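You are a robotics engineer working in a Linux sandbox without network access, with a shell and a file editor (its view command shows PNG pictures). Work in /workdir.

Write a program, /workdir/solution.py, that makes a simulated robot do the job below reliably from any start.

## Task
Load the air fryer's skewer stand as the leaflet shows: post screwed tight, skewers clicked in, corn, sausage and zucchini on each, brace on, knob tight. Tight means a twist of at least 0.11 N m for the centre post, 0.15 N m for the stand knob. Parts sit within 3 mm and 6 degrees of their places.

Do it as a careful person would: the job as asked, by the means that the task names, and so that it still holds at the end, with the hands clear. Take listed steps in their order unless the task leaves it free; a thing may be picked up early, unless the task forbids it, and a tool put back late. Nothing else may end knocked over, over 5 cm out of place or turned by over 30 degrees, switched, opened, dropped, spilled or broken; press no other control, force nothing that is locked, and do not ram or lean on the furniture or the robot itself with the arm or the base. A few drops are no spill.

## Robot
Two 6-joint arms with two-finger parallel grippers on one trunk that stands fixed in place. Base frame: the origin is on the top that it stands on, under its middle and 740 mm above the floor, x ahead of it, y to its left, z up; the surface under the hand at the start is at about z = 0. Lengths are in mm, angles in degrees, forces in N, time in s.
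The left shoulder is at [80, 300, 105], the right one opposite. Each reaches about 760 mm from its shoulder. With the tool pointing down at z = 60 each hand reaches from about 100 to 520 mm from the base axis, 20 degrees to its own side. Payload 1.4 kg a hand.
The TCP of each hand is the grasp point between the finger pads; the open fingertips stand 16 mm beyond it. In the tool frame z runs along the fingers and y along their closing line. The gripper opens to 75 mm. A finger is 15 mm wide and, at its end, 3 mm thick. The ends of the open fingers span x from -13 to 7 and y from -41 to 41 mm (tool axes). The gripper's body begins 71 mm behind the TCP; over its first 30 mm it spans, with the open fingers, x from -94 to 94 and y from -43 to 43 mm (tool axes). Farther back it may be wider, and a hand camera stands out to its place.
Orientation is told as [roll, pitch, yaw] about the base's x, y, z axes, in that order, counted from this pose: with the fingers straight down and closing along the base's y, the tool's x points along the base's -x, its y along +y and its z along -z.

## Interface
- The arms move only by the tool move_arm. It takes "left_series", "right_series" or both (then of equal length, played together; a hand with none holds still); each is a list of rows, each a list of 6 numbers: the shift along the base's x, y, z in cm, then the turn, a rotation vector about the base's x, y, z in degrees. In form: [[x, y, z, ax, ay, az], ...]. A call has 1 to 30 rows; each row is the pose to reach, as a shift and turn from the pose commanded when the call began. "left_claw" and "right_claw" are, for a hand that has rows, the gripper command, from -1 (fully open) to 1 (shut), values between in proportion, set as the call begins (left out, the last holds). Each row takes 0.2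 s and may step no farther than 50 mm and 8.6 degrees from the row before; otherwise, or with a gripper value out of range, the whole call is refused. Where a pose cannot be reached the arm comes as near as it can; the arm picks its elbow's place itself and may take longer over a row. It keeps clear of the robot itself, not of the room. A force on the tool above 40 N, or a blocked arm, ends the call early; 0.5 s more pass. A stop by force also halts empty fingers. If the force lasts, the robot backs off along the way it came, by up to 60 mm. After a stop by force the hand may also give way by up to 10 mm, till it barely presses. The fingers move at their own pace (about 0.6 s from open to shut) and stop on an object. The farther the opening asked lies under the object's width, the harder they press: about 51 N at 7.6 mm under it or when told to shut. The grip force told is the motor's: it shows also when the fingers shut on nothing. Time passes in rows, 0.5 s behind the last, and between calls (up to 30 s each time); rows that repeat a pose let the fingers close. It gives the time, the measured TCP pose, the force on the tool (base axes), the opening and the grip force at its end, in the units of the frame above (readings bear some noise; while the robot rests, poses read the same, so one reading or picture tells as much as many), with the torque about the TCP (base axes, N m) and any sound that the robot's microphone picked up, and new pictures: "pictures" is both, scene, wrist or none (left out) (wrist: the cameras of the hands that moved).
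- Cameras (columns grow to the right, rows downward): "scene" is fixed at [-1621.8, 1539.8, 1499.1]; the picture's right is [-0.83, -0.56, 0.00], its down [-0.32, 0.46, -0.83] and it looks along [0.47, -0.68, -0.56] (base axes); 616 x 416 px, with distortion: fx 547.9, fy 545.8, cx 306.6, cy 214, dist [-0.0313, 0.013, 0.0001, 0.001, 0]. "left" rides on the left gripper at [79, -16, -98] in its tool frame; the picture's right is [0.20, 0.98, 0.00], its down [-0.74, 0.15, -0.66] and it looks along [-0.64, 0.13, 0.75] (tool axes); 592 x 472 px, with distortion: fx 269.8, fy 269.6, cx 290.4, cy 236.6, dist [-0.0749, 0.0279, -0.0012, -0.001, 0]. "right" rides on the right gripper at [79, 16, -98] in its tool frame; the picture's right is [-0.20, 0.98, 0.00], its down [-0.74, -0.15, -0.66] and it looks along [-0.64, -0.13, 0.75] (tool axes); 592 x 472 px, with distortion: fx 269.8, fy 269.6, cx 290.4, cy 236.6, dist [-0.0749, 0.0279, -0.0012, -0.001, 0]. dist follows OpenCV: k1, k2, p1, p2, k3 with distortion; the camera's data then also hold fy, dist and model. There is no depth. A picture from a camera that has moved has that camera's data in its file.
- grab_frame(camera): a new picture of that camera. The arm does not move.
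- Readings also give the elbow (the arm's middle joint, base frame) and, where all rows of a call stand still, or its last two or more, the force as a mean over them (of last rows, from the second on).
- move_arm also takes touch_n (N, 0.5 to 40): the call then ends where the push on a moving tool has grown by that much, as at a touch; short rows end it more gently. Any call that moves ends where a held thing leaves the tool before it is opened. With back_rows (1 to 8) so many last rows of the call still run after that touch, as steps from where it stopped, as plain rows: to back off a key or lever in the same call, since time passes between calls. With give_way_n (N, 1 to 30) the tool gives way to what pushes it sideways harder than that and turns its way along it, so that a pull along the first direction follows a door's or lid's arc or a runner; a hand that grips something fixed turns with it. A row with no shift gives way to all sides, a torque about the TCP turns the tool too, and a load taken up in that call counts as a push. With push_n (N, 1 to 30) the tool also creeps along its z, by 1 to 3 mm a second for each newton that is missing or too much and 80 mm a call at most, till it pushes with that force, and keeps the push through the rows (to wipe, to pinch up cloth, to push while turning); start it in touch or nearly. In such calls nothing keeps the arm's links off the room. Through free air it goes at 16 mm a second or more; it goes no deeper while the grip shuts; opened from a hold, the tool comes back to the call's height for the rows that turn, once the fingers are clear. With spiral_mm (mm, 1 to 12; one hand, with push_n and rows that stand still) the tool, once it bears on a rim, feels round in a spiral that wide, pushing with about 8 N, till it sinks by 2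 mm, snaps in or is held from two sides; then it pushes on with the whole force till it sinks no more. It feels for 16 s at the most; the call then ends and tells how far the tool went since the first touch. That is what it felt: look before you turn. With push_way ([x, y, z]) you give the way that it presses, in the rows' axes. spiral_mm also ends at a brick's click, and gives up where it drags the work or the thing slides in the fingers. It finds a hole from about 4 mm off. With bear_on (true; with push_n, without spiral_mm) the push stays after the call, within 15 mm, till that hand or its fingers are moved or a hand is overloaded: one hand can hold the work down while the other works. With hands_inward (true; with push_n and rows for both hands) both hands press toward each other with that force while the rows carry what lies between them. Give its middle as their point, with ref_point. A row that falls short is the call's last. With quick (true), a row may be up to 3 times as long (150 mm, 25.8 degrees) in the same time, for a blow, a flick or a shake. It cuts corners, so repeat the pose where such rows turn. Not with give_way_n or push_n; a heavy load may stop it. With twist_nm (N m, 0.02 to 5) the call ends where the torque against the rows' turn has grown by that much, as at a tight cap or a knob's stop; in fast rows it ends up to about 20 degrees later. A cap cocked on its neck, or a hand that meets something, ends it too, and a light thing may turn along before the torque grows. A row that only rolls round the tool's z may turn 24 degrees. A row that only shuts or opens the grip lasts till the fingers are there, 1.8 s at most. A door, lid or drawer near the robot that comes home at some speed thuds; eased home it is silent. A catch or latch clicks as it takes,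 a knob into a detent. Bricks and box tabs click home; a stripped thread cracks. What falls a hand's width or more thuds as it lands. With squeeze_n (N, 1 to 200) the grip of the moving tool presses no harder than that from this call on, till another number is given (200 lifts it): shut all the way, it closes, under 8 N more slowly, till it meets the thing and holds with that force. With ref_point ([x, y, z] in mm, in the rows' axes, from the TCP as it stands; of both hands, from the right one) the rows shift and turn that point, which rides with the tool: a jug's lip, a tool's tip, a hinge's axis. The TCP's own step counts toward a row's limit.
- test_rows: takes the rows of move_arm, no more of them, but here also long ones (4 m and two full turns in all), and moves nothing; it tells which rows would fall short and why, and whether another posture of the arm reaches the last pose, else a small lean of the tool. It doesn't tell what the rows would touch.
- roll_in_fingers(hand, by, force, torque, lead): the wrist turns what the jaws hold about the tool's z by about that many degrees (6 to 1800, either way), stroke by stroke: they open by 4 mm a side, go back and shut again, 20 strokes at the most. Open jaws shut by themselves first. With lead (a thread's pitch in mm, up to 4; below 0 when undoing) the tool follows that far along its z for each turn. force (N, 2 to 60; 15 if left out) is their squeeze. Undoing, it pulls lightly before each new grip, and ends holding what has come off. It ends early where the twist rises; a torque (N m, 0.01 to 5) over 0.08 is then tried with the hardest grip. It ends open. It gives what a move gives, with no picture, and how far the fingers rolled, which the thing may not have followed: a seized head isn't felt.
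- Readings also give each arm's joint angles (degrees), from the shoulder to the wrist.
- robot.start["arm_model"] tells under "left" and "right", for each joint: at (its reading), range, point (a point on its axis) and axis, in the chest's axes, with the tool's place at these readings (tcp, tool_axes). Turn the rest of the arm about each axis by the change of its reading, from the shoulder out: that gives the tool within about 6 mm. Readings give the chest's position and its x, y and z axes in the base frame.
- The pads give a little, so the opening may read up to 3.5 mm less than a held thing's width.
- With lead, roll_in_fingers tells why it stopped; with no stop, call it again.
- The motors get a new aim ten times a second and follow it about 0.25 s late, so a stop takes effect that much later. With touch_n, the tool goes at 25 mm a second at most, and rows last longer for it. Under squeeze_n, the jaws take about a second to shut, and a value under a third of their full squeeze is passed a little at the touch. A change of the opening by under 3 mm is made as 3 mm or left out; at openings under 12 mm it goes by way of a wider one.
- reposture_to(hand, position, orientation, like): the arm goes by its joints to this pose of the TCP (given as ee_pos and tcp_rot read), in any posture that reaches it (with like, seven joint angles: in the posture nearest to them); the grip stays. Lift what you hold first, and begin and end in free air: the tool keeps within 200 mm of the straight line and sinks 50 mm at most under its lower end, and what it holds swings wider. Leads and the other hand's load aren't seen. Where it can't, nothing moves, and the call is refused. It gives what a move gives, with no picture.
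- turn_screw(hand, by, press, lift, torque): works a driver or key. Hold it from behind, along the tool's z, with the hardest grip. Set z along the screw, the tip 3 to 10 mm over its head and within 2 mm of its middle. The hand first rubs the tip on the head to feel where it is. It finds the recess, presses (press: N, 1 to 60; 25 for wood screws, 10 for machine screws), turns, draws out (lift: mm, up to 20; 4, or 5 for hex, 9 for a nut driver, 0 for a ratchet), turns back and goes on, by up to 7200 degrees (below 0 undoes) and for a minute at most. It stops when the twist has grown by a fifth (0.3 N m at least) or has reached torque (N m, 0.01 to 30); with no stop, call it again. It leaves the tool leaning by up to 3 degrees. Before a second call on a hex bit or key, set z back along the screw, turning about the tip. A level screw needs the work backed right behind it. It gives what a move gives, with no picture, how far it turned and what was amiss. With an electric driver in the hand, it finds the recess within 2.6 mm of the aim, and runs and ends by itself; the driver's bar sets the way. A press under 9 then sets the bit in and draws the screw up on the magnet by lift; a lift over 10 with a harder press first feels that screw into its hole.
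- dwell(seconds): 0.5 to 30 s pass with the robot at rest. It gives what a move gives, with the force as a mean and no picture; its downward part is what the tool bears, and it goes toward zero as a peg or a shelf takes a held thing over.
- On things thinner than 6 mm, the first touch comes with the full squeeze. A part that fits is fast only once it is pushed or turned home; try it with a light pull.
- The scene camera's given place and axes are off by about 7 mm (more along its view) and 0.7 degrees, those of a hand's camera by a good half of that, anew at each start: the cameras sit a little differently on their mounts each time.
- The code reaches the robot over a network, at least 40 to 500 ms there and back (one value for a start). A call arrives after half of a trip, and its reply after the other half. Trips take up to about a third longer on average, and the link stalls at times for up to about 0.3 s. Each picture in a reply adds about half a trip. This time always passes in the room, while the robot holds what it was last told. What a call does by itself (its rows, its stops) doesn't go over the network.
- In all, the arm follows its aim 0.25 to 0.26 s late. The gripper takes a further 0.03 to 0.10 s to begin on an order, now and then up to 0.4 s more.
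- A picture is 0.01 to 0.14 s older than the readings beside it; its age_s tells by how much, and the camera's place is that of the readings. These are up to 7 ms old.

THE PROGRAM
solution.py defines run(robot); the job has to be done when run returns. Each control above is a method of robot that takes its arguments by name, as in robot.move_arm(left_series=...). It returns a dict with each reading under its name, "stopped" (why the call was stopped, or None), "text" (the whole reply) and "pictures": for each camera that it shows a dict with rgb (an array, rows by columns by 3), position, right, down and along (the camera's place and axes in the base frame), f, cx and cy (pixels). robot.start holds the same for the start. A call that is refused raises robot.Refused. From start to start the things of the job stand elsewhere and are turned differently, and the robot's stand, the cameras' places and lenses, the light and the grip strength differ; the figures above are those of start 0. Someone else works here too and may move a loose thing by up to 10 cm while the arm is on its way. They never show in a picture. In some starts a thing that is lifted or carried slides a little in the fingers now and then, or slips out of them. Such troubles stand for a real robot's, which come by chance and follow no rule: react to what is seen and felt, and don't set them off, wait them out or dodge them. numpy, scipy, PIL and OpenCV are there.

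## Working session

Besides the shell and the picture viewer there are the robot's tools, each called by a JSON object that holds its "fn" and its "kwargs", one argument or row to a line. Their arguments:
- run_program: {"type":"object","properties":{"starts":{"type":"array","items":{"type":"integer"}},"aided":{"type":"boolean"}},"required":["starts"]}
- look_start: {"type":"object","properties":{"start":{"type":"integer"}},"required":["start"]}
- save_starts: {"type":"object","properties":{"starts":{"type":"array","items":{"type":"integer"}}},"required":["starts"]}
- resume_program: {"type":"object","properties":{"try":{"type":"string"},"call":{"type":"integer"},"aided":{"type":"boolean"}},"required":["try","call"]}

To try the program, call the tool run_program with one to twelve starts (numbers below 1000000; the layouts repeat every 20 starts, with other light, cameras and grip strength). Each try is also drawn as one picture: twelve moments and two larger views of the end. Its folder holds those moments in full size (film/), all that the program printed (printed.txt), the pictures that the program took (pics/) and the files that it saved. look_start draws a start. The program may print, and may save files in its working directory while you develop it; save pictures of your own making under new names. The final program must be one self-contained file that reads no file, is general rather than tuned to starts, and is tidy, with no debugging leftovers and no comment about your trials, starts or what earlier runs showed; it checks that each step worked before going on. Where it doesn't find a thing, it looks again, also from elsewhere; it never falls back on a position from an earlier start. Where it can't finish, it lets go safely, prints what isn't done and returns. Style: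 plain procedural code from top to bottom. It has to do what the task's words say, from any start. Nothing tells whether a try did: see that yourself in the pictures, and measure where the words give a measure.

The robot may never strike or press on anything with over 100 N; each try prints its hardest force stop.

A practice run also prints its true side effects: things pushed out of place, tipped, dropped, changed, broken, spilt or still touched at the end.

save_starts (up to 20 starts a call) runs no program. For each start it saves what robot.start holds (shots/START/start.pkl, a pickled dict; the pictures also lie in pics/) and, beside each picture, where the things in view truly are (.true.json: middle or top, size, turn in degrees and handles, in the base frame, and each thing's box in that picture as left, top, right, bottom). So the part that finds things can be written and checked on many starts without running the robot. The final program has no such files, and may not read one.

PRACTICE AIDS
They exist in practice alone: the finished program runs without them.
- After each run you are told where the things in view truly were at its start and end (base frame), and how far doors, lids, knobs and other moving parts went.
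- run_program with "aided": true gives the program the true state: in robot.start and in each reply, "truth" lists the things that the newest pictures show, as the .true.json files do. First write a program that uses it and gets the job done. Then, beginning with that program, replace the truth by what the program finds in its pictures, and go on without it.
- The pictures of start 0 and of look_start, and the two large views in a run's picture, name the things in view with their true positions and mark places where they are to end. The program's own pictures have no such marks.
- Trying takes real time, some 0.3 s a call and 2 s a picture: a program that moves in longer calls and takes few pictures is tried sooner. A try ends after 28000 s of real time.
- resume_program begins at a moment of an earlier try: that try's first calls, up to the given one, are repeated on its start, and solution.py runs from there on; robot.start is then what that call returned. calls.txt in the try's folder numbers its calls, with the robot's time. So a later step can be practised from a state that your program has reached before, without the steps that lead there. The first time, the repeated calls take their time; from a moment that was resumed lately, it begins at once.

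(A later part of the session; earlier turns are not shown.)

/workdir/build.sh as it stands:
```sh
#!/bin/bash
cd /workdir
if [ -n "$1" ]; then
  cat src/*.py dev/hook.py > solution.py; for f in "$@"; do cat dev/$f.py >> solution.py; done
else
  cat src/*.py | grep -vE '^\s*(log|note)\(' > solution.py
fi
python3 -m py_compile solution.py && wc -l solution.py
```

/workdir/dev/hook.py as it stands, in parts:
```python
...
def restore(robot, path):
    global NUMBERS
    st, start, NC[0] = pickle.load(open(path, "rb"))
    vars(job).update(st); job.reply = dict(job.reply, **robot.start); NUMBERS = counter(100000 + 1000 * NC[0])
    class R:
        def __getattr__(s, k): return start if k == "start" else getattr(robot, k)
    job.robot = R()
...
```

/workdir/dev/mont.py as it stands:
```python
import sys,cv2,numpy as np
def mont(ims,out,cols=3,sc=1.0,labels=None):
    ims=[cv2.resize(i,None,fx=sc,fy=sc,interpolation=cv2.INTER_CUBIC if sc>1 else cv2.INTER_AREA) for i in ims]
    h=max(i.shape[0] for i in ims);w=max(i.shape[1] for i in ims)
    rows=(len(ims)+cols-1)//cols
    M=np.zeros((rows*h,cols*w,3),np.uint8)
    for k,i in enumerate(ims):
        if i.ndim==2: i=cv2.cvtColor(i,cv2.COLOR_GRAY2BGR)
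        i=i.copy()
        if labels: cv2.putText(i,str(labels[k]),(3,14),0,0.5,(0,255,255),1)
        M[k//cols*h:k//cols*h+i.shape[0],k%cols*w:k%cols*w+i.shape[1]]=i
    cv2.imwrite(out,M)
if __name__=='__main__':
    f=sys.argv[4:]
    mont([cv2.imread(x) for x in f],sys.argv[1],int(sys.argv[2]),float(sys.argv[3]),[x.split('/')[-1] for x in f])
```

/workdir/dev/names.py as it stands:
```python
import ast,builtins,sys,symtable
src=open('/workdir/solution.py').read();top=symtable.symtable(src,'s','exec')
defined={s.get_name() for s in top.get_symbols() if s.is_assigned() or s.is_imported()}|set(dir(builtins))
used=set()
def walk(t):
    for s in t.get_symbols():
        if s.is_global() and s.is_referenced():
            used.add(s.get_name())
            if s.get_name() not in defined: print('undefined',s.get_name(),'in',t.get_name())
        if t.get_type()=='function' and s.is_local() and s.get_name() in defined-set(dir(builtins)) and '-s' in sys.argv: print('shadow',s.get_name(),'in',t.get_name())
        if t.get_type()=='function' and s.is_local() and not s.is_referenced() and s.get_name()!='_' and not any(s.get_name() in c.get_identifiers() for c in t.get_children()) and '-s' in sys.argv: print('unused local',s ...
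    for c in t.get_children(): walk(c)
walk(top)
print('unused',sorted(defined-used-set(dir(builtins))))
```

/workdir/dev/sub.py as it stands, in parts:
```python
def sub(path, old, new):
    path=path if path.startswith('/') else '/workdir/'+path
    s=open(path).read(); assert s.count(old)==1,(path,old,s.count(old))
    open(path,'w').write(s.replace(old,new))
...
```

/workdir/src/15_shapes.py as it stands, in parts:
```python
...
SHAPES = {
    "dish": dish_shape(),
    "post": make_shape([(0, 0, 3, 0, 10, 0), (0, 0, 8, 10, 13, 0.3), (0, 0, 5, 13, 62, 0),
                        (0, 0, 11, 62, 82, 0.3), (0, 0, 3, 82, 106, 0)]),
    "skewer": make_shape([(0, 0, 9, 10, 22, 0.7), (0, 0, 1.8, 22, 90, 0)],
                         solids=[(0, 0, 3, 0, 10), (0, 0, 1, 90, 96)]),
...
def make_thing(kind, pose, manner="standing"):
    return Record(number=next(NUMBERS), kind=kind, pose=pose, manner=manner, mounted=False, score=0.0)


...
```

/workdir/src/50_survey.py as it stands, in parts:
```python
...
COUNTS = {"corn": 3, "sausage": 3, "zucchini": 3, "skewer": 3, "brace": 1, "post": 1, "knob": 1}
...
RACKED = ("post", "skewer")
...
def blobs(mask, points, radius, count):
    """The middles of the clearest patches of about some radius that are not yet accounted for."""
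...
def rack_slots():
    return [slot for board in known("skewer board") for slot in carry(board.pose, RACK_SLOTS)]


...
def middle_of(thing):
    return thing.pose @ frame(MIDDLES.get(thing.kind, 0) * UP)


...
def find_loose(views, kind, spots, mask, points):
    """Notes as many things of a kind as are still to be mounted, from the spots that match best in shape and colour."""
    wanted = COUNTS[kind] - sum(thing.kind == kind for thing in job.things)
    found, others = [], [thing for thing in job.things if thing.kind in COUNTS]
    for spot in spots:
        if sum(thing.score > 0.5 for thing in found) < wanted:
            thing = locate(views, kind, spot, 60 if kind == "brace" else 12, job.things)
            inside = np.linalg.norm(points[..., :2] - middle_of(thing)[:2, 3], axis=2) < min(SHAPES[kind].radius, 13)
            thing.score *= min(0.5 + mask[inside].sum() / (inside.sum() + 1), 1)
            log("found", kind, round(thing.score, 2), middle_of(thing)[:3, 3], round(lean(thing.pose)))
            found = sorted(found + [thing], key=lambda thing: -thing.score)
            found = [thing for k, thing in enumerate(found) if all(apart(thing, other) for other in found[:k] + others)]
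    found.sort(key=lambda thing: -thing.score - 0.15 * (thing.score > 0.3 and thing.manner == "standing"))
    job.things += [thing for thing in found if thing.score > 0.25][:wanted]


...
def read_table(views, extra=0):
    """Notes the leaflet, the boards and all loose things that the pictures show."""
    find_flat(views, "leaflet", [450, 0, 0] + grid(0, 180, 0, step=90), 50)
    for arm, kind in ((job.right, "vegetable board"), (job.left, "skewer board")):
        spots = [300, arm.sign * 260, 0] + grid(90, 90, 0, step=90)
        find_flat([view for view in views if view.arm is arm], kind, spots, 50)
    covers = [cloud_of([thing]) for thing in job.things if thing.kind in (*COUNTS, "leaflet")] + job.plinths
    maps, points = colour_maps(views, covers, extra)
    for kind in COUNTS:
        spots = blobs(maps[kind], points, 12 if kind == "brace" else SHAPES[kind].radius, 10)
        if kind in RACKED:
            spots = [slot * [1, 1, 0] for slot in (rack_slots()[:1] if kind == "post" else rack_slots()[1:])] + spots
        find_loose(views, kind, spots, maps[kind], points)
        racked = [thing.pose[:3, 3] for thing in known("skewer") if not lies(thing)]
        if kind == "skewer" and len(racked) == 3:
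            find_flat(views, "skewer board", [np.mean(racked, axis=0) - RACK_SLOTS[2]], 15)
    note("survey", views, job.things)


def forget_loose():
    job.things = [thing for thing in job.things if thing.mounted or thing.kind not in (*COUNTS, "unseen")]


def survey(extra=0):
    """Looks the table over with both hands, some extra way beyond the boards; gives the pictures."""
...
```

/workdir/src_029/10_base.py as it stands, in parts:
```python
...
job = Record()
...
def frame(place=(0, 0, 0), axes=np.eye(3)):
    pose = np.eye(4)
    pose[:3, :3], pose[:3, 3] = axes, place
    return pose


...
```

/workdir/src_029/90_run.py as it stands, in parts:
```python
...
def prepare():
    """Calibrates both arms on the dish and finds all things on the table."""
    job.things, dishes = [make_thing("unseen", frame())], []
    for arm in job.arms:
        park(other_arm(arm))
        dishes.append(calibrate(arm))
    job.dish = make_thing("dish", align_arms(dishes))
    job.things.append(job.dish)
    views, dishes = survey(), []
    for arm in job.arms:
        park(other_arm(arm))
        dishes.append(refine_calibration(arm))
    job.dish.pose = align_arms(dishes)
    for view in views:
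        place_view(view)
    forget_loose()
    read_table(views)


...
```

```bash
cd /workdir; grep -E "SURVEY|PRINT" runs/031_start135/log.txt | cut -c1-170; echo; dev/L 031_start135 670 800 170
```

```text
[178 c91]   SURVEY dish 0.0 [245.51 -76.6    0.  ] lean 0 | true [246. -77.   9.] z 0.0 tilt 0 yaw -93.0
[178 c91]   SURVEY leaflet 0.34 [400.45 -42.13   0.06] lean 0 
[178 c91]   SURVEY vegetable board 0.47 [ 268.97 -304.52    0.01] lean 0 
[178 c91]   SURVEY corn 0.76 [ 200. -235.   10.] lean 0 | true [ 199. -232.   19.] z 10.0 tilt 0 yaw -84.0
[178 c91]   SURVEY corn 0.74 [ 275. -333.   10.] lean 0 | true [ 276. -331.   19.] z 10.0 tilt 0 yaw 20.0
[178 c91]   SURVEY corn 0.71 [ 312. -456.    0.] lean 0 | true [ 309. -452.    9.] z 0.0 tilt 0 yaw 22.0
[178 c91]   SURVEY sausage 0.7 [ 268. -232.   10.] lean 0 | true [ 268. -230.   19.] z 10.0 tilt 0 yaw 53.0
[178 c91]   SURVEY sausage 0.66 [ 357. -290.   10.] lean 0 | true [ 356. -288.   19.] z 10.0 tilt 0 yaw 118.0
[178 c91]   SURVEY sausage 0.56 [ 159. -448.    0.] lean 0 | true [ 159. -444.    9.] z 0.0 tilt 0 yaw -148.0
[178 c91]   SURVEY zucchini 0.76 [ 328. -211.   10.] lean 0 | true [ 328. -210.   19.] z 10.0 tilt 0 yaw -82.0
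[178 c91]   SURVEY zucchini 0.73 [ 197. -306.   10.] lean 0 | true [ 197. -304.   19.] z 10.0 tilt 0 yaw -70.0
[178 c91]   SURVEY zucchini 0.67 [ 390. -452.    0.] lean 0 | true [ 385. -447.    9.] z 0.0 tilt 0 yaw -102.0
[178 c91]   SURVEY skewer 0.61 [303.94 206.39  13.  ] lean 0 | true [306. 205.  61.] z 13.0 tilt 0 yaw -90.0
[178 c91]   SURVEY skewer 0.58 [304.84 162.4   13.  ] lean 0 | true [307. 161.  61.] z 13.0 tilt 0 yaw -90.0
[178 c91]   SURVEY skewer 0.51 [303.04 250.38  13.  ] lean 0 | true [306. 249.  61.] z 13.0 tilt 0 yaw -90.0
[178 c91]   SURVEY skewer board 0.41 [254.4  183.38  -0.06] lean 0 
[178 c91]   SURVEY brace 0.7 [198.99 305.69   6.28] lean 12 | true [200. 318.  11.] z -7.0 tilt 9 yaw 18.0
[178 c91]   SURVEY post 0.45 [305.74 117.41  13.  ] lean 0 | true [307. 117.  66.] z 13.0 tilt 0 yaw -90.0
[178 c91]   SURVEY knob 0.72 [346. 121.  10.] lean 0 | true [347. 121.  19.] z 10.0 tilt 0 yaw 179.0
[248 c124]   SURVEY dish 0.0 [245.19 -76.12   0.  ] lean 0 | true [245. -76.   9.] z 0.0 tilt 0 yaw -93.0
[248 c124]   SURVEY leaflet 0.34 [399.65 -42.74   0.05] lean 0 
[248 c124]   SURVEY vegetable board 0.51 [ 267.94 -303.84   -0.02] lean 0 
[248 c124]   SURVEY corn 0.75 [ 199. -234.   10.] lean 0 | true [ 199. -232.   19.] z 10.0 tilt 0 yaw -84.0
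[248 c124]   SURVEY corn 0.74 [ 276. -332.   10.] lean 0 | true [ 276. -331.   19.] z 10.0 tilt 0 yaw 20.0
[248 c124]   SURVEY corn 0.72 [ 311. -455.    0.] lean 0 | true [ 309. -451.    9.] z 0.0 tilt 0 yaw 22.0
[248 c124]   SURVEY sausage 0.7 [ 268. -231.   10.] lean 0 | true [ 268. -230.   19.] z 10.0 tilt 0 yaw 53.0
[248 c124]   SURVEY sausage 0.67 [ 356. -289.   10.] lean 0 | true [ 356. -288.   19.] z 10.0 tilt 0 yaw 118.0
[248 c124]   SURVEY sausage 0.57 [ 159. -448.    0.] lean 0 | true [ 159. -443.    9.] z 0.0 tilt 0 yaw -148.0
[248 c124]   SURVEY zucchini 0.75 [ 328. -211.   10.] lean 0 | true [ 328. -209.   19.] z 10.0 tilt 0 yaw -82.0
[248 c124]   SURVEY zucchini 0.73 [ 196. -306.   10.] lean 0 | true [ 197. -304.   19.] z 10.0 tilt 0 yaw -70.0
[248 c124]   SURVEY zucchini 0.67 [ 388. -451.    0.] lean 0 | true [ 385. -446.    9.] z 0.0 tilt 0 yaw -102.0
[248 c124]   SURVEY skewer 0.61 [303.62 206.17  13.  ] lean 0 | true [305. 206.  61.] z 13.0 tilt 0 yaw -90.0
[248 c124]   SURVEY skewer 0.57 [304.56 162.18  13.  ] lean 0 | true [306. 162.  61.] z 13.0 tilt 0 yaw -90.0
[248 c124]   SURVEY skewer 0.51 [302.68 250.16  13.  ] lean 0 | true [305. 250.  61.] z 13.0 tilt 0 yaw -90.0
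[248 c124]   SURVEY skewer board 0.42 [254.13 183.11  -0.01] lean 0 
[248 c124]   SURVEY brace 0.26 [244.15 -77.57   6.  ] lean 0 | true [199. 318.  11.] z -7.0 tilt 9 yaw 18.0
[248 c124]   SURVEY post 0.45 [305. 117.  13.] lean 0 | true [306. 118.  66.] z 13.0 tilt 0 yaw -90.0
[248 c124]   SURVEY knob 0.72 [346. 121.  10.] lean 0 | true [346. 121.  19.] z 10.0 tilt 0 yaw 179.0
[1615 c695] PRINT brace: no hand can get to the brace
[1714 c755]   SURVEY dish 0.0 [253.69 -79.94   2.32] lean 0 | true [254. -80.   9.] z 0.0 tilt 0 yaw -97.0
[1714 c755]   SURVEY leaflet 0.3 [399.59 -42.98   0.03] lean 0 
[1714 c755]   SURVEY vegetable board 0.57 [ 267.8  -305.86   -0.04] lean 0 
[1714 c755]   SURVEY skewer board 0.47 [254.73 183.53  -0.03] lean 0 
[1714 c755]   SURVEY brace 0.68 [199.88 306.4    5.81] lean 8 | true [195. 317.  11.] z -7.0 tilt 9 yaw 18.0
[1714 c755]   SURVEY knob 0.68 [346. 122.  10.] lean 0 | true [346. 122.  19.] z 10.0 tilt 0 yaw 179.0
[2188 c922] PRINT The skewer stand is loaded.

[1575 c674] down [-0.66 0.43 0.14 0.22 -0.12 -0.3 ] F [1.0, 1.4, 4.4] w 38.4 g 4.2
[1579 c677] inspect zucchini 0.66 0.46 -1.26 [ 222.09 -121.39 65.64] lean 0.2 h -6.2 | true [ 222. -120. 75.] z 66.0 tilt 0 yaw -119.0
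[1615 c695] PRINT brace: no hand can get to the brace
[1631 c706] inspect brace 0.36 0.12 -5.27 [251.57 -79.05 87.04] lean 0.3 h -12.4 | true [198. 318. 11.] z -7.0 tilt 9 yaw 18.0
[1736 c758] plan left brace True 6 11.5 tilt 20 of 62
[1736 c759] seen brace 0.6 0.57 0.0 [197.2 306.84 11.2 ] lean 9.7 h 109.2 | true [195. 317. 11.] z -7.0 tilt 9 yaw 18.0
[1749 c765] gripped [ 0.6 -0.12 -0.49 0.1 -0.19 -0.05] F [-0.7, -1.0, -0.7] w 25.5 g 51.1
[1764 c773] hold brace 0.47 0.47 [ 0. -0. 0. -0. -0. -0.]
[1764 c773] held brace 0.56 0.47 [254.57 -80.4 125.96] lean 0.7 h 114.8 | true [251. -68. 130.] z 123.0 tilt 1 yaw 23.0
[1764 c773] slid brace [-1.03 0.09 -0.93 -0.12 0.87 0.76]
[1764 c773] offset [-1.84 -2.82 34.62 -0.04 -0.97 0.27] change [ 2.87 -3.3 5.1 -0.19 -0.92 0.36]
[1778 c778] hold brace 0.47 0.47 [ 0. -0. 0. 0. -0. -0.]
[1778 c778] held brace 0.57 0.47 [250.93 -80.29 118.82] lean 0.5 h 114.8 | true [248. -68. 123.] z 117.0 tilt 0 yaw 24.0
[1778 c778] slid brace [-0.04 0.07 -0.05 0.14 0.14 -0.01]
[1778 c778] offset [-0.59 0.2 27.87 0. 0.07 0.52] change [ 0.2 0.03 -1.27 0.19 0.07 0.49]
[1804 c785] enter [-1.01 -0.83 17.34 0.03 0.28 0.16] F [0.1, -0.5, -0.9] w 25.5 g 50.9
[1814 c789] down [-0.3 1.14 0.3 -0.08 0.52 -0.17] F [0.1, 1.4, 0.0] w 25.5 g 51.2
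[1817 c792] inspect brace 0.6 0.42 2.44 [249.85 -78.95 92.13] lean 0.6 h -6.0 | true [247. -68. 96.] z 90.0 tilt 0 yaw 23.0
[1824 c795] plan left knob True 6 6.8 tilt 20 of 29
[1824 c796] seen knob 0.71 0.51 1.0 [346.98 124.61 10.56] lean 0.2 h -0.0 | true [346. 122. 19.] z 10.0 tilt 0 yaw 179.0
```

```bash
cd /workdir; grep -E "found brace" runs/031_start135/log.txt | cut -c1-170; echo; grep -E "own stand" runs/031_start135/log.txt | cut -c1-130 | head -40; echo; grep -E "SURVEY zuc|found zuc" runs/031_start150/log.txt | cut -c1-170 | tail -12; grep "!!" runs/031_start150/log.txt | cut -c1-250 | tail
```

```text
[178 c91] found brace 0.14 [306.92 161.56  16.  ] 0
[178 c91] found brace 0.27 [245.39 -78.58  12.  ] 0
[178 c91] found brace 0.05 [ 285.82 -435.68    6.  ] 0
[178 c91] found brace 0.05 [ 286.85 -436.89    6.  ] 0
[178 c91] found brace 0.05 [ 216.72 -332.06   16.  ] 0
[178 c91] found brace 0.06 [403.4  646.64   6.  ] 0
[178 c91] found brace 0.11 [ 220.24 -178.      6.  ] 0
[178 c91] found brace 0.07 [ 324.65 -206.74   24.65] 17
[178 c91] found brace 0.7 [199.98 306.39  12.15] 12
[248 c124] found brace 0.13 [307.65 160.67  16.  ] 0
[248 c124] found brace 0.26 [244.15 -77.57  12.  ] 0
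[248 c124] found brace 0.05 [ 332.59 -435.75    6.  ] 0
[248 c124] found brace 0.06 [ 218.58 -330.52   16.  ] 0
[248 c124] found brace 0.06 [ 342.97 -436.92    6.  ] 0
[248 c124] found brace 0.05 [ 242.57 -164.4     6.  ] 0
[248 c124] found brace 0.06 [408.24 644.7    6.  ] 0
[248 c124] found brace 0.12 [ 217.64 -177.61    6.  ] 0
[248 c124] found brace 0.06 [ 391.75 -246.21    6.  ] 0
[248 c124] found brace 0.06 [ 418.47 -185.42    6.  ] 0
[1714 c755] found brace 0.12 [ 220.65 -179.98    6.  ] 0
[1714 c755] found brace 0.68 [200.47 307.06  11.74] 8

[313 c144] own stand dish 0.86 [245.19 -76.    -0.26] lean 0.0 h -2.2 | true [245. -76.   9.] z 0.0 tilt 0 yaw -93.0
[324 c149] own stand dish 0.91 [246.44 -75.66   0.09] lean 0.1 h -2.0 | true [245. -76.   9.] z 0.0 tilt 0 yaw -93.0
[335 c154] own stand dish 0.84 [245.84 -75.57  -0.01] lean 0.0 h -2.0 | true [245. -76.   9.] z 0.0 tilt 0 yaw -93.0
[596 c252] own stand dish 0.7 [244.99 -76.16  -0.02] lean 0.2 h -2.0 | true [246. -76.   9.] z 0.0 tilt 0 yaw -93.0
[608 c257] own stand dish 0.68 [246.47 -75.01   0.37] lean 0.2 h -1.9 | true [246. -76.   9.] z 0.0 tilt 0 yaw -93.0
[685 c293] own stand dish 0.87 [250.76 -79.69  -0.15] lean 0.1 h -5.8 | true [251. -79.   9.] z 0.0 tilt 0 yaw -97.0
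[696 c298] own stand dish 0.88 [251.74 -79.09   0.58] lean 0.2 h -5.5 | true [251. -79.   9.] z 0.0 tilt 0 yaw -97.0
[775 c334] own stand dish 0.76 [249.79 -79.89  -0.57] lean 0.2 h -5.8 | true [251. -79.   9.] z 0.0 tilt 0 yaw -97.0
[787 c339] own stand dish 0.7 [250.93 -79.47   0.16] lean 0.2 h -5.6 | true [251. -79.   9.] z 0.0 tilt 0 yaw -97.0
[798 c344] own stand dish 0.69 [250.32 -79.24  -0.32] lean 0.1 h -5.6 | true [251. -79.   9.] z 0.0 tilt 0 yaw -97.0
[887 c382] own stand dish 0.73 [251.52 -79.61  -0.13] lean 0.3 h -6.0 | true [251. -79.   9.] z 0.0 tilt 0 yaw -97.0
[895 c386] own stand dish 0.74 [252.   -79.86   0.41] lean 0.2 h -6.1 | true [251. -79.   9.] z 0.0 tilt 0 yaw -97.0
[977 c418] own stand dish 0.7 [250.66 -77.59   0.12] lean 0.4 h -5.7 | true [251. -79.   9.] z 0.0 tilt 0 yaw -97.0
[982 c421] own stand dish 0.67 [251.64 -78.53   0.11] lean 0.3 h -6.0 | true [251. -79.   9.] z 0.0 tilt 0 yaw -97.0
[1048 c450] own stand dish 0.81 [250.87 -78.7    0.97] lean 0.2 h -6.0 | true [251. -79.   9.] z 0.0 tilt 0 yaw -97.0
[1053 c453] own stand dish 0.78 [251.54 -79.5    0.51] lean 0.1 h -6.1 | true [251. -79.   9.] z 0.0 tilt 0 yaw -97.0
[1121 c482] own stand dish 0.65 [250.35 -79.7   -0.5 ] lean 0.2 h -5.8 | true [251. -79.   9.] z 0.0 tilt 0 yaw -97.0
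[1129 c486] own stand dish 0.63 [250.91 -80.59   0.19] lean 0.2 h -5.9 | true [251. -79.   9.] z 0.0 tilt 0 yaw -97.0
[1201 c516] own stand dish 0.69 [249.82 -77.66  -0.7 ] lean 0.4 h -5.9 | true [251. -79.   9.] z 0.0 tilt 0 yaw -97.0
[1213 c521] own stand dish 0.67 [250.82 -78.75  -0.62] lean 0.5 h -6.3 | true [251. -79.   9.] z 0.0 tilt 0 yaw -97.0
[1275 c549] own stand dish 0.74 [251.48 -79.3    0.74] lean 0.4 h -5.8 | true [251. -79.   9.] z 0.0 tilt 0 yaw -97.0
[1284 c553] own stand dish 0.73 [251.55 -79.5    0.91] lean 0.3 h -6.0 | true [251. -79.   9.] z 0.0 tilt 0 yaw -97.0
[1366 c585] own stand dish 0.63 [251.75 -79.36  -0.18] lean 0.2 h -5.7 | true [251. -79.   9.] z 0.0 tilt 0 yaw -97.0
[1378 c590] own stand dish 0.63 [252.   -79.88  -0.54] lean 0.3 h -5.8 | true [251. -79.   9.] z 0.0 tilt 0 yaw -97.0
[1451 c622] own stand dish 0.67 [251.04 -77.26  -0.93] lean 0.5 h -5.8 | true [251. -79.   9.] z 0.0 tilt 0 yaw -97.0
[1460 c626] own stand dish 0.63 [252.01 -77.95  -0.6 ] lean 0.4 h -6.1 | true [251. -79.   9.] z 0.0 tilt 0 yaw -97.0
[1524 c656] own stand dish 0.69 [251.09 -79.1    0.67] lean 0.6 h -6.0 | true [251. -79.   9.] z 0.0 tilt 0 yaw -97.0
[1536 c661] own stand dish 0.66 [251.83 -80.06   0.59] lean 0.4 h -6.2 | true [251. -79.   9.] z 0.0 tilt 0 yaw -97.0
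[1764 c772] own stand dish 0.57 [251.05 -80.55   1.35] lean 0.3 h -5.5 | true [254. -80.   9.] z 0.0 tilt 0 yaw -97.0
[1778 c777] own stand dish 0.59 [250.42 -80.45   0.94] lean 0.4 h -5.7 | true [254. -80.   9.] z 0.0 tilt 0 yaw -97.0
[1852 c810] own stand dish 0.55 [251.61 -79.65   0.79] lean 0.1 h -5.3 | true [254. -80.   9.] z 0.0 tilt 0 yaw -97.0
[1864 c815] own stand dish 0.53 [252.35 -78.58   0.1 ] lean 0.0 h -5.3 | true [254. -80.   9.] z 0.0 tilt 0 yaw -97.0

[154 c89]   SURVEY zucchini 0.7 [ 278. -279.   10.] lean 0 | true [ 276. -278.   19.] z 10.0 tilt 0 yaw 113.0
[154 c89]   SURVEY zucchini 0.68 [ 350. -104.   10.] lean 0 | true [ 348. -104.   19.] z 10.0 tilt 0 yaw -172.0
[223 c119] found zucchini 0.68 [ 350. -105.   19.] 0
[223 c119] found zucchini 0.7 [ 279. -280.   19.] 0
[223 c119] found zucchini 0.75 [ 207. -208.   19.] 0
[223 c119]   SURVEY zucchini 0.75 [ 207. -208.   10.] lean 0 | true [ 204. -208.   19.] z 10.0 tilt 0 yaw -70.0
[223 c119]   SURVEY zucchini 0.7 [ 279. -280.   10.] lean 0 | true [ 276. -278.   19.] z 10.0 tilt 0 yaw 113.0
[223 c119]   SURVEY zucchini 0.68 [ 350. -105.   10.] lean 0 | true [ 348. -104.   19.] z 10.0 tilt 0 yaw -172.0
[1507 c698] found zucchini 0.69 [ 350. -104.   19.] 0
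[1507 c698] found zucchini 0.74 [ 202. -277.   19.] 0
[1507 c698]   SURVEY zucchini 0.74 [ 202. -277.   10.] lean 0 | true [ 197. -275.   19.] z 10.0 tilt 0 yaw -71.0
[1507 c698]   SURVEY zucchini 0.69 [ 350. -104.   10.] lean 0 | true [ 347. -104.   19.] z 10.0 tilt 0 yaw -172.0
[480 c198]   !! move_arm stopped in row 14 (left hand): the torque grew by the amount asked; the commanded pose is now the measured one {'stopped in row 14 (left hand)': 'the torque grew by the amount asked; the commanded pose is now the measured one
[495 c210]   !! move_arm stopped in row 2 (left hand): the torque grew by the amount asked; the commanded pose is now the measured one {'stopped in row 2 (left hand)': 'the torque grew by the amount asked; the commanded pose is now the measured one'}
[580 c256]   !! move_arm None {'heard': 'snap'} []
[663 c294]   !! move_arm None {'heard': 'snap'} []
[775 c343]   !! move_arm None {'heard': 'snap'} []
[2056 c904]   !! move_arm stopped in row 27 (left hand): the torque grew by the amount asked; the commanded pose is now the measured one {'stopped in row 27 (left hand)': 'the torque grew by the amount asked; the commanded pose is now the measured on
[2068 c911]   !! move_arm stopped in row 2 (left hand): the torque grew by the amount asked; the commanded pose is now the measured one {'stopped in row 2 (left hand)': 'the torque grew by the amount asked; the commanded pose is now the measured one'
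```

```bash
cd /workdir; dev/L 031_start135 240 300 190; grep -c "" runs/031_start135/log.txt; for r in runs/031_*; do echo $r $(grep -c " enter " $r/log.txt) $(grep " push " $r/log.txt | wc -l); done
```

```text
[583 c244] gripped [ 0.63 -0.75 0.72 -0.36 0.14 -0.46] F [-2.2, 0.0, -0.6] w 2.7 g 51.0
[586 c246] hold skewer 0.43 0.43 [-0.75 -1.88 2.67 0. -0. 0.12]
[586 c246] lifted skewer 0.72 [303.64 254.88 45.65] lean 0.2 h 0.1 | true [305. 250. 93.] z 45.0 tilt 0 yaw -90.0
[596 c253] hold skewer 0.39 0.39 [ 0. 0. 0. -0. 0. -0.03]
[596 c253] held skewer 0.66 0.39 [295.77 -76.58 43.74] lean 0.5 h -41.7 | true [297. -76. 92.] z 44.0 tilt 0 yaw -132.0
[596 c253] slid skewer [-1.37 -2.77 1.48 -0.01 0. 0.06]
[596 c253] offset [-1.87 0.41 35.67 -0.41 -0.55 0.25] change [ 3.02 -2.15 20.47 -0.63 -0.09 0.36]
[608 c258] hold skewer 0.31 0.3 [ 0.04 0.1 -0.12 -0. 0. -0.07]
[608 c258] held skewer 0.64 0.31 [295.85 -78.03 24.22] lean 0.3 h -41.8 | true [296. -79. 71.] z 23.0 tilt 1 yaw -132.0
[608 c258] slid skewer [-0.07 -0.75 0.85 -0.01 0. 0.15]
[608 c258] offset [-1.11 -2.59 15.78 0.04 0.14 0.18] change [-2.6 0.39 1.24 0.17 -0.04 0.15]
[633 c265] enter [ 0.2 -0.89 2.15 0.06 0.01 0.05] F [1.4, -1.8, 1.0] w 2.7 g 51.1
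[638 c268] push 6 [-0.91 -0.83 0.33 -0.01 -0.07 -0.17] F [-0.1, 0.7, 5.8] w 2.7 g 50.7
[640 c269] push 11 [-1.38 -1.61 -1. -0.02 0.16 -0.42] F [-3.1, 6.2, 7.1] w 2.7 g 51.2
[642 c270] push 16 [-1.61 -1.68 -2.31 -0.24 0.16 -0.22] F [-1.9, 3.9, 13.8] w 2.7 g 51.1
[643 c271] !! move_arm None {'heard': 'snap'} []
[643 c271] push 20 [-1.74 -2.89 -3.79 -0.28 0.29 -0.29] F [0.5, -0.1, 18.0] w 2.7 g 51.4
[650 c275] inspect skewer 0.77 0.45 -0.56 [301.18 -82.17 7.54] lean 0.5 h -5.6 | true [303. -84. 56.] z 8.0 tilt 0 yaw -136.0
[662 c279] plan left skewer True 6 12.5 tilt 20 of 258
[662 c280] seen skewer 0.62 0.55 1.0 [303.43 206.09 13.34] lean 0.1 h -0.0 | true [305. 206. 61.] z 13.0 tilt 0 yaw -90.0
[671 c285] gripped [-0.5 -0.34 -0.69 0.2 0.13 0.1 ] F [-2.3, 0.0, 0.2] w 3.0 g 51.0
[674 c287] hold skewer 0.38 0.38 [ 0. -0.01 -0. 0. 0. 0. ]
[674 c287] lifted skewer -1.89 [302.73 206.56 46.57] lean 0.7 h 0.0 | true [305. 207. 95.] z 47.0 tilt 1 yaw -92.0
[685 c294] hold skewer 0.33 0.34 [ 0.3 0.28 -0.07 0. 0. -0. ]
[685 c294] held skewer 0.7 0.33 [228.54 -30.62 46.21] lean 0.3 h 14.0 | true [230. -29. 95.] z 47.0 tilt 0 yaw -78.0
[685 c294] slid skewer [-0.56 0.38 1.62 0.01 0. 0.03]
[685 c294] offset [-0.46 1.72 38.46 -0.01 0.29 -0.25] change [ 6.32 0.13 22.66 -0.35 -0.03 -0.14]
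[696 c299] hold skewer 0.26 0.26 [0. 0.01 0.01 0. 0. 0.01]
[696 c299] held skewer 0.55 0.26 [228.87 -30.31 22.09] lean 0.0 h 14.2 | true [230. -30. 70.] z 22.0 tilt 0 yaw -78.0
[696 c299] slid skewer [ 0.31 0.06 -0.15 0.01 0. -0.07]
[696 c299] offset [-0.93 1.65 13.73 0.27 0.05 -0.23] change [-1.92 0.62 -0.65 -0.08 -0.28 -0.21]
509
runs/031_start134 15 10
runs/031_start135 15 11
runs/031_start136 15 6
runs/031_start137 15 9
runs/031_start150 16 10
runs/031_start152 15 9
runs/031_start158 15 9
runs/031_start178 15 11
```

```bash
cd /workdir; rm -rf src_031; cp -r src src_031; cat dev/sub.py; cat > /tmp/e.py <<'EOF'
exec(open('dev/sub.py').read())
sub('src/50_survey.py', '''    found, others = [], [thing for thing in job.things if thing.kind in COUNTS]
''', '''    found, others = [], [thing for thing in job.things if thing.kind in (*COUNTS, "dish")]
''')
sub('src/50_survey.py', '''        spots = blobs(maps[kind], points, 12 if kind == "brace" else SHAPES[kind].radius, 10)
        if kind in RACKED:
            spots = [slot * [1, 1, 0] for slot in (rack_slots()[:1] if kind == "post" else rack_slots()[1:])] + spots
        find_loose(views, kind, spots, maps[kind], points)
''', '''        spots = {"post": rack_slots()[:1], "skewer": rack_slots()[1:]}.get(kind, [])
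        spots += [middle_of(thing)[:3, 3] for thing in job.last_seen if thing.kind == kind]
        spots += blobs(maps[kind], points, 12 if kind == "brace" else SHAPES[kind].radius, 14)
        find_loose(views, kind, [spot * [1, 1, 0] for spot in spots], maps[kind], points)
''')
sub('src/50_survey.py', '''def forget_loose():
    job.things = [thing for thing in job.things if thing.mounted or thing.kind not in (*COUNTS, "unseen")]
''', '''def forget_loose():
    """Strikes the loose things from the notes; their places remain as the first ones to look at."""
    job.last_seen = [thing for thing in job.things if not thing.mounted and thing.kind in (*COUNTS, "unseen")]
    job.things = [thing for thing in job.things if thing not in job.last_seen]
''')
sub('src/90_run.py', '''    job.things, dishes = [make_thing("unseen", frame())], []
''', '''    job.things, job.last_seen, dishes = [make_thing("unseen", frame())], [], []
''')
EOF
python3 /tmp/e.py; cat dev/v4.py; cat dev/v5.py
```

```text
def sub(path, old, new):
    path=path if path.startswith('/') else '/workdir/'+path
    s=open(path).read(); assert s.count(old)==1,(path,old,s.count(old))
    open(path,'w').write(s.replace(old,new))
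def between(path, a, b, new):
    path=path if path.startswith('/') else '/workdir/'+path
    s=open(path).read(); i=s.index(a); j=s.index(b,i+1) if b else len(s)
    open(path,'w').write(s[:i]+new+s[j:])
exec(open('/workdir/dev/lib.py').read())
LOG=[]
def log(*a): LOG.append(a)
verbose='-v' in sys.argv
for s in [int(a) for a in sys.argv[1:] if a!='-v']:
    V=load(RUNS[s]);T=truths(V);S=[v for v in V if v.tag=='scan'];t0=time.time();LOG.clear()
    job.plinths = [grid(40, 100, 0, step=20) + arm.points[0] * [1, 1, 0] for arm in job.arms]
    read_table(S);out=[];errs=[]
    for t in T:
        if t.kind not in COUNTS: continue
        c=t.centre-(turn([0,0,t.yaw])@[13,0,0] if t.kind=='brace' else 0)
        C=[(np.linalg.norm((carry(o.pose,[0,0,SHAPES[o.kind].height/2])-c)[:2]),o) for o in known(t.kind)]
        if not C or min(C,key=lambda x:x[0])[0]>24: out.append(f'MISS {t.kind} {t.centre.round()}');continue
        d,o=min(C,key=lambda x:x[0]);dz=(carry(o.pose,[0,0,SHAPES[o.kind].height/2])-c)[2];errs.append([d,dz])
        if abs(lean(o.pose)-t.tilt)>4 or abs(dz)>4: out.append(f'{t.kind} lean {lean(o.pose):.0f}/{t.tilt} dz {dz:.0f}')
    acc=[o for o in job.things if o.kind in COUNTS];rej=[a for a in LOG if not any(np.linalg.norm(a[3]-middle_of(o)[:3,3])<10 for o in known(a[1]))]
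    print(s,round(time.time()-t0),'n',len(acc),'min',[(o.kind,round(float(o.score),2)) for o in sorted(acc,key=lambda o:o.score)[:3]],'rej',[(a[1],float(a[2]),a[4]) for a in sorted(rej,key=lambda a:-a[2])[:2]],np.abs(errs).max(0).round(1),out,flush=True)
    if verbose:
        for a in LOG: print('  ',*a)
import resource;print('mem',resource.getrusage(resource.RUSAGE_SELF).ru_maxrss//1024)
exec(open('/workdir/dev/lib.py').read())
LOG=[]
def log(*a): LOG.append(a)
job.attempt=0
def survey_at(run,call,verbose=False,plan=True):
    V=load(run); V=[v for v in V if v.rec['call']<=call]
    S=[]
    for v in V[::-1]:
        if not any(t[0]=='unseen' for t in v.rec['things']) or len(S)>=14: break
        S.insert(0,v)
    scene(S[-1]); job.left.held=job.right.held=None
    job.things=[t for t in job.things if t.kind!='unseen']
    job.plinths = [grid(40, 100, 0, step=20) + arm.points[0] * [1, 1, 0] for arm in job.arms]
    job.fixed = np.vstack([skin(0, 0, 60, 0, 400)] + [skin(*arm.points[0][:2], 45, 0, 130) for arm in job.arms])[::7]
    LOG.clear(); t0=time.time(); read_table(S)
    L=[]
    for v in S:
        for t in v.rec['truth'] or []:
            if t['name'] in KIND and not any(o['name']==t['name'] and np.linalg.norm(np.array(o['centre'])-t['centre'])<10 for o in L): L.append(t)
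    d=[t for t in L if t['name']=='drip dish'][0]; dish=job.dish.pose
    C=frame([0,0,0],turn([0,0,(heading_of(dish)-d['yaw']-90+60)%120-60]));C[:2,3]=dish[:2,3]-(C[:3,:3]@d['centre'])[:2]
    print(run,call,'t',round(time.time()-t0))
    for t in L:
        k=KIND[t['name']]
        if k not in COUNTS: continue
        c=carry(C,t['centre']); cen=lambda o: carry(o.pose,[0,0,SHAPES[o.kind].height/2])
        cand=[o for o in job.things if o.kind==k]
        o=min(cand,key=lambda o:np.linalg.norm(cen(o)-c)) if cand else None
        odd=t["foot_top_z"][0]>20 and not (o and o.mounted) or off_dish(c)<25 and not (o and o.mounted and np.linalg.norm(cen(o)-c)<16) or 40<t['tilt']<140
        if o is None or np.linalg.norm(cen(o)-c)>24: print('   MISS',k,c.round(),'tilt',t['tilt']); continue
        if odd or verbose:
            print('  ',k,'score',round(float(o.score),2),'at',c.round(),'err',(cen(o)-c).round(1),'lean',round(lean(o.pose)),'/',t['tilt'],end=' ')
            if plan and odd and not o.mounted:
                seats=[frame(p+PARTS[k].seat*UP) for p in (SPOKES if COUNTS[k]==3 else [np.zeros(3)])]
                seat=[s for s in seats if not any(m.mounted and m.kind==k and np.linalg.norm((m.pose-dish@s)[:3,3])<10 for m in job.things)][0]
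                for a in job.arms:
                    job.reply=dict(job.reply); oa=other_arm(a); p=forward(oa,np.array([-35.0,-25,95,80,90,0]))
                    job.reply[oa.side+'_ee_pos']=p[:3,3]; job.reply[oa.side+'_tcp_rot']=Rotation.from_matrix(p[:3,:3]@TOOL_DOWN).as_euler('xyz',degrees=True)
                    for s in (seat,None):
                        P=plan_grips(a,o,s); b=max(P,key=lambda p:p[0]) if P else None
                        print('|',a.side[0],'stage' if s is None else 'direct',len(P),(round(float(b[0]),1),round(180-lean(b[2]))) if b else '',end=' ')
            print()
    return S
if __name__=='__main__':
    for a in sys.argv[1:]:
        r,c=a.split(':'); survey_at(r,int(c))
```

```bash
cd /workdir; cat dev/lib.py | cut -c1-200; echo "job.last_seen=[]" >> dev/lib.py; sed -i 's/    vars(job).update(st); job.reply/    job.last_seen = []; vars(job).update(st); job.reply/' dev/hook.py; ./build.sh f1 f4; python3 dev/names.py
```

```text
import sys,pickle,glob,json,time,os
sys.path.insert(0,'/workdir/dev')
from mont import mont
exec(compile(''.join(open(f).read() for f in sorted(glob.glob('/workdir/'+os.environ.get('SRC','src')+'/*.py'))),'SRC','exec'))
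np.set_printoptions(linewidth=200,suppress=True,precision=2)
def draw(view,things,others=(),sc=2,crop=None,gamma=.7,col=(0,0,255)):
    im=(255*(view.lens['rgb'][:,:,::-1]/255.)**gamma).astype('uint8');im=cv2.resize(im,None,fx=sc,fy=sc,interpolation=cv2.INTER_CUBIC)
    e=outline(view,things,others) if things else np.zeros((0,7))
    U=(project(view,e[:,:3])+.5)*sc-.5
    for u in U: cv2.circle(im,tuple(np.round(u*16).astype(int)),12,col,-1,cv2.LINE_AA,4)
    if crop:
        c=(U.min(0)+U.max(0))/2 if len(U) else np.array([300,200])*sc
        x=int(np.clip(c[0]-crop[0]/2,0,im.shape[1]-crop[0]));y=int(np.clip(c[1]-crop[1]/2,0,im.shape[0]-crop[1]))
        im=im[y:y+crop[1],x:x+crop[0]]
    return im
def load_views(d):
    D=pickle.load(open(d+'/views.pkl','rb'))
    if 'views' not in D:
        D['views']=[];f=open(d+'/stream.pkl','rb')
        while f.peek(1): D['views'].append(pickle.load(f))
    return D
def load(run):
    D=load_views(f'/workdir/runs/{run}');job.robot=Record(start=D['start']);job.reply=D['start'];job.random=np.random.default_rng(0)
    job.arms=job.left,job.right=make_arm('left'),make_arm('right');V=[]
    for a in job.arms: a.mount0=a.mount.copy();a.offset,a.mount,a.base=(tuple(D['cal'][a.side])+(frame(),))[:3]
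    for r in D['views']:
        v=make_view(getattr(job,r['side']),r['pic'],r['angles'],r['width']);v.rec=r;v.tag=r['tag'];V.append(v)
    return V
def truth_dish(V):
    t=[t for v in V for t in v.rec['truth'] or [] if t['name']=='drip dish'][0]
    return frame([*t['centre'][:2],0],turn([0,0,t['yaw']+90]))
def note(*a): pass
def log(*a): print(*a)
def scene(v):
    """restore job.things as at view v"""
    job.things=[]
    for k,p,m,h in v.rec['things']:
        t=make_thing(k,p.copy());t.mounted=m;job.things.append(t)
        if k=='dish': job.dish=t
        if h: v.arm.held=t
KIND = {"drip dish": "dish", "centre post": "post", "skewer": "skewer", "corn wheel": "corn", "sausage piece": "sausage", "zucchini round": "zucchini", "three-armed brace": "brace", "stand knob": "kno
RUNS={int(d.split('start')[1]):os.path.basename(d) for d in glob.glob('/workdir/runs/01[67]_start*')}
def truths(V):
    """true things (kind, centre in my frame, tilt, yaw)"""
    L=[]
    for T in [job.robot.start['truth']]+[v.rec['truth'] for v in V]:
        for t in T or []:
            if t['name'] in KIND and not any(o['name']==t['name'] and np.linalg.norm(np.array(o['centre'])-t['centre'])<15 for o in L): L.append(t)
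    d=[t for t in L if t['name']=='drip dish'][0]
    dish=[p for k,p,m,h in V[-1].rec['things'] if k=='dish'][0]
    C=frame([0,0,0],turn([0,0,(heading_of(dish)-d['yaw']-90+60)%120-60]));C[:2,3]=dish[:2,3]-(C[:3,:3]@d['centre'])[:2]
    job.dish=make_thing('dish',dish);job.things=[job.dish]
    return [Record(kind=KIND[t['name']],centre=carry(C,t['centre']),tilt=t['tilt'],yaw=t['yaw']+90+heading_of(C),low=t['foot_top_z'][0]) for t in L]
def load_ck(path, park_arms=True):
    st,start,nc=pickle.load(open(path,'rb')); vars(job).update(st); job.robot=Record(start=start); job.reply=dict(job.reply)
    if park_arms:
        for oa in job.arms:
            p=forward(oa,np.array([-35.0,-25,95,80,90,0])); job.reply[oa.side+'_ee_pos']=p[:3,3]; job.reply[oa.side+'_tcp_rot']=Rotation.from_matrix(p[:3,:3]@TOOL_DOWN).as_euler('xyz',degrees=True); o
2177 solution.py
unused ['jtorque', 'restore', 'truth_things']
```

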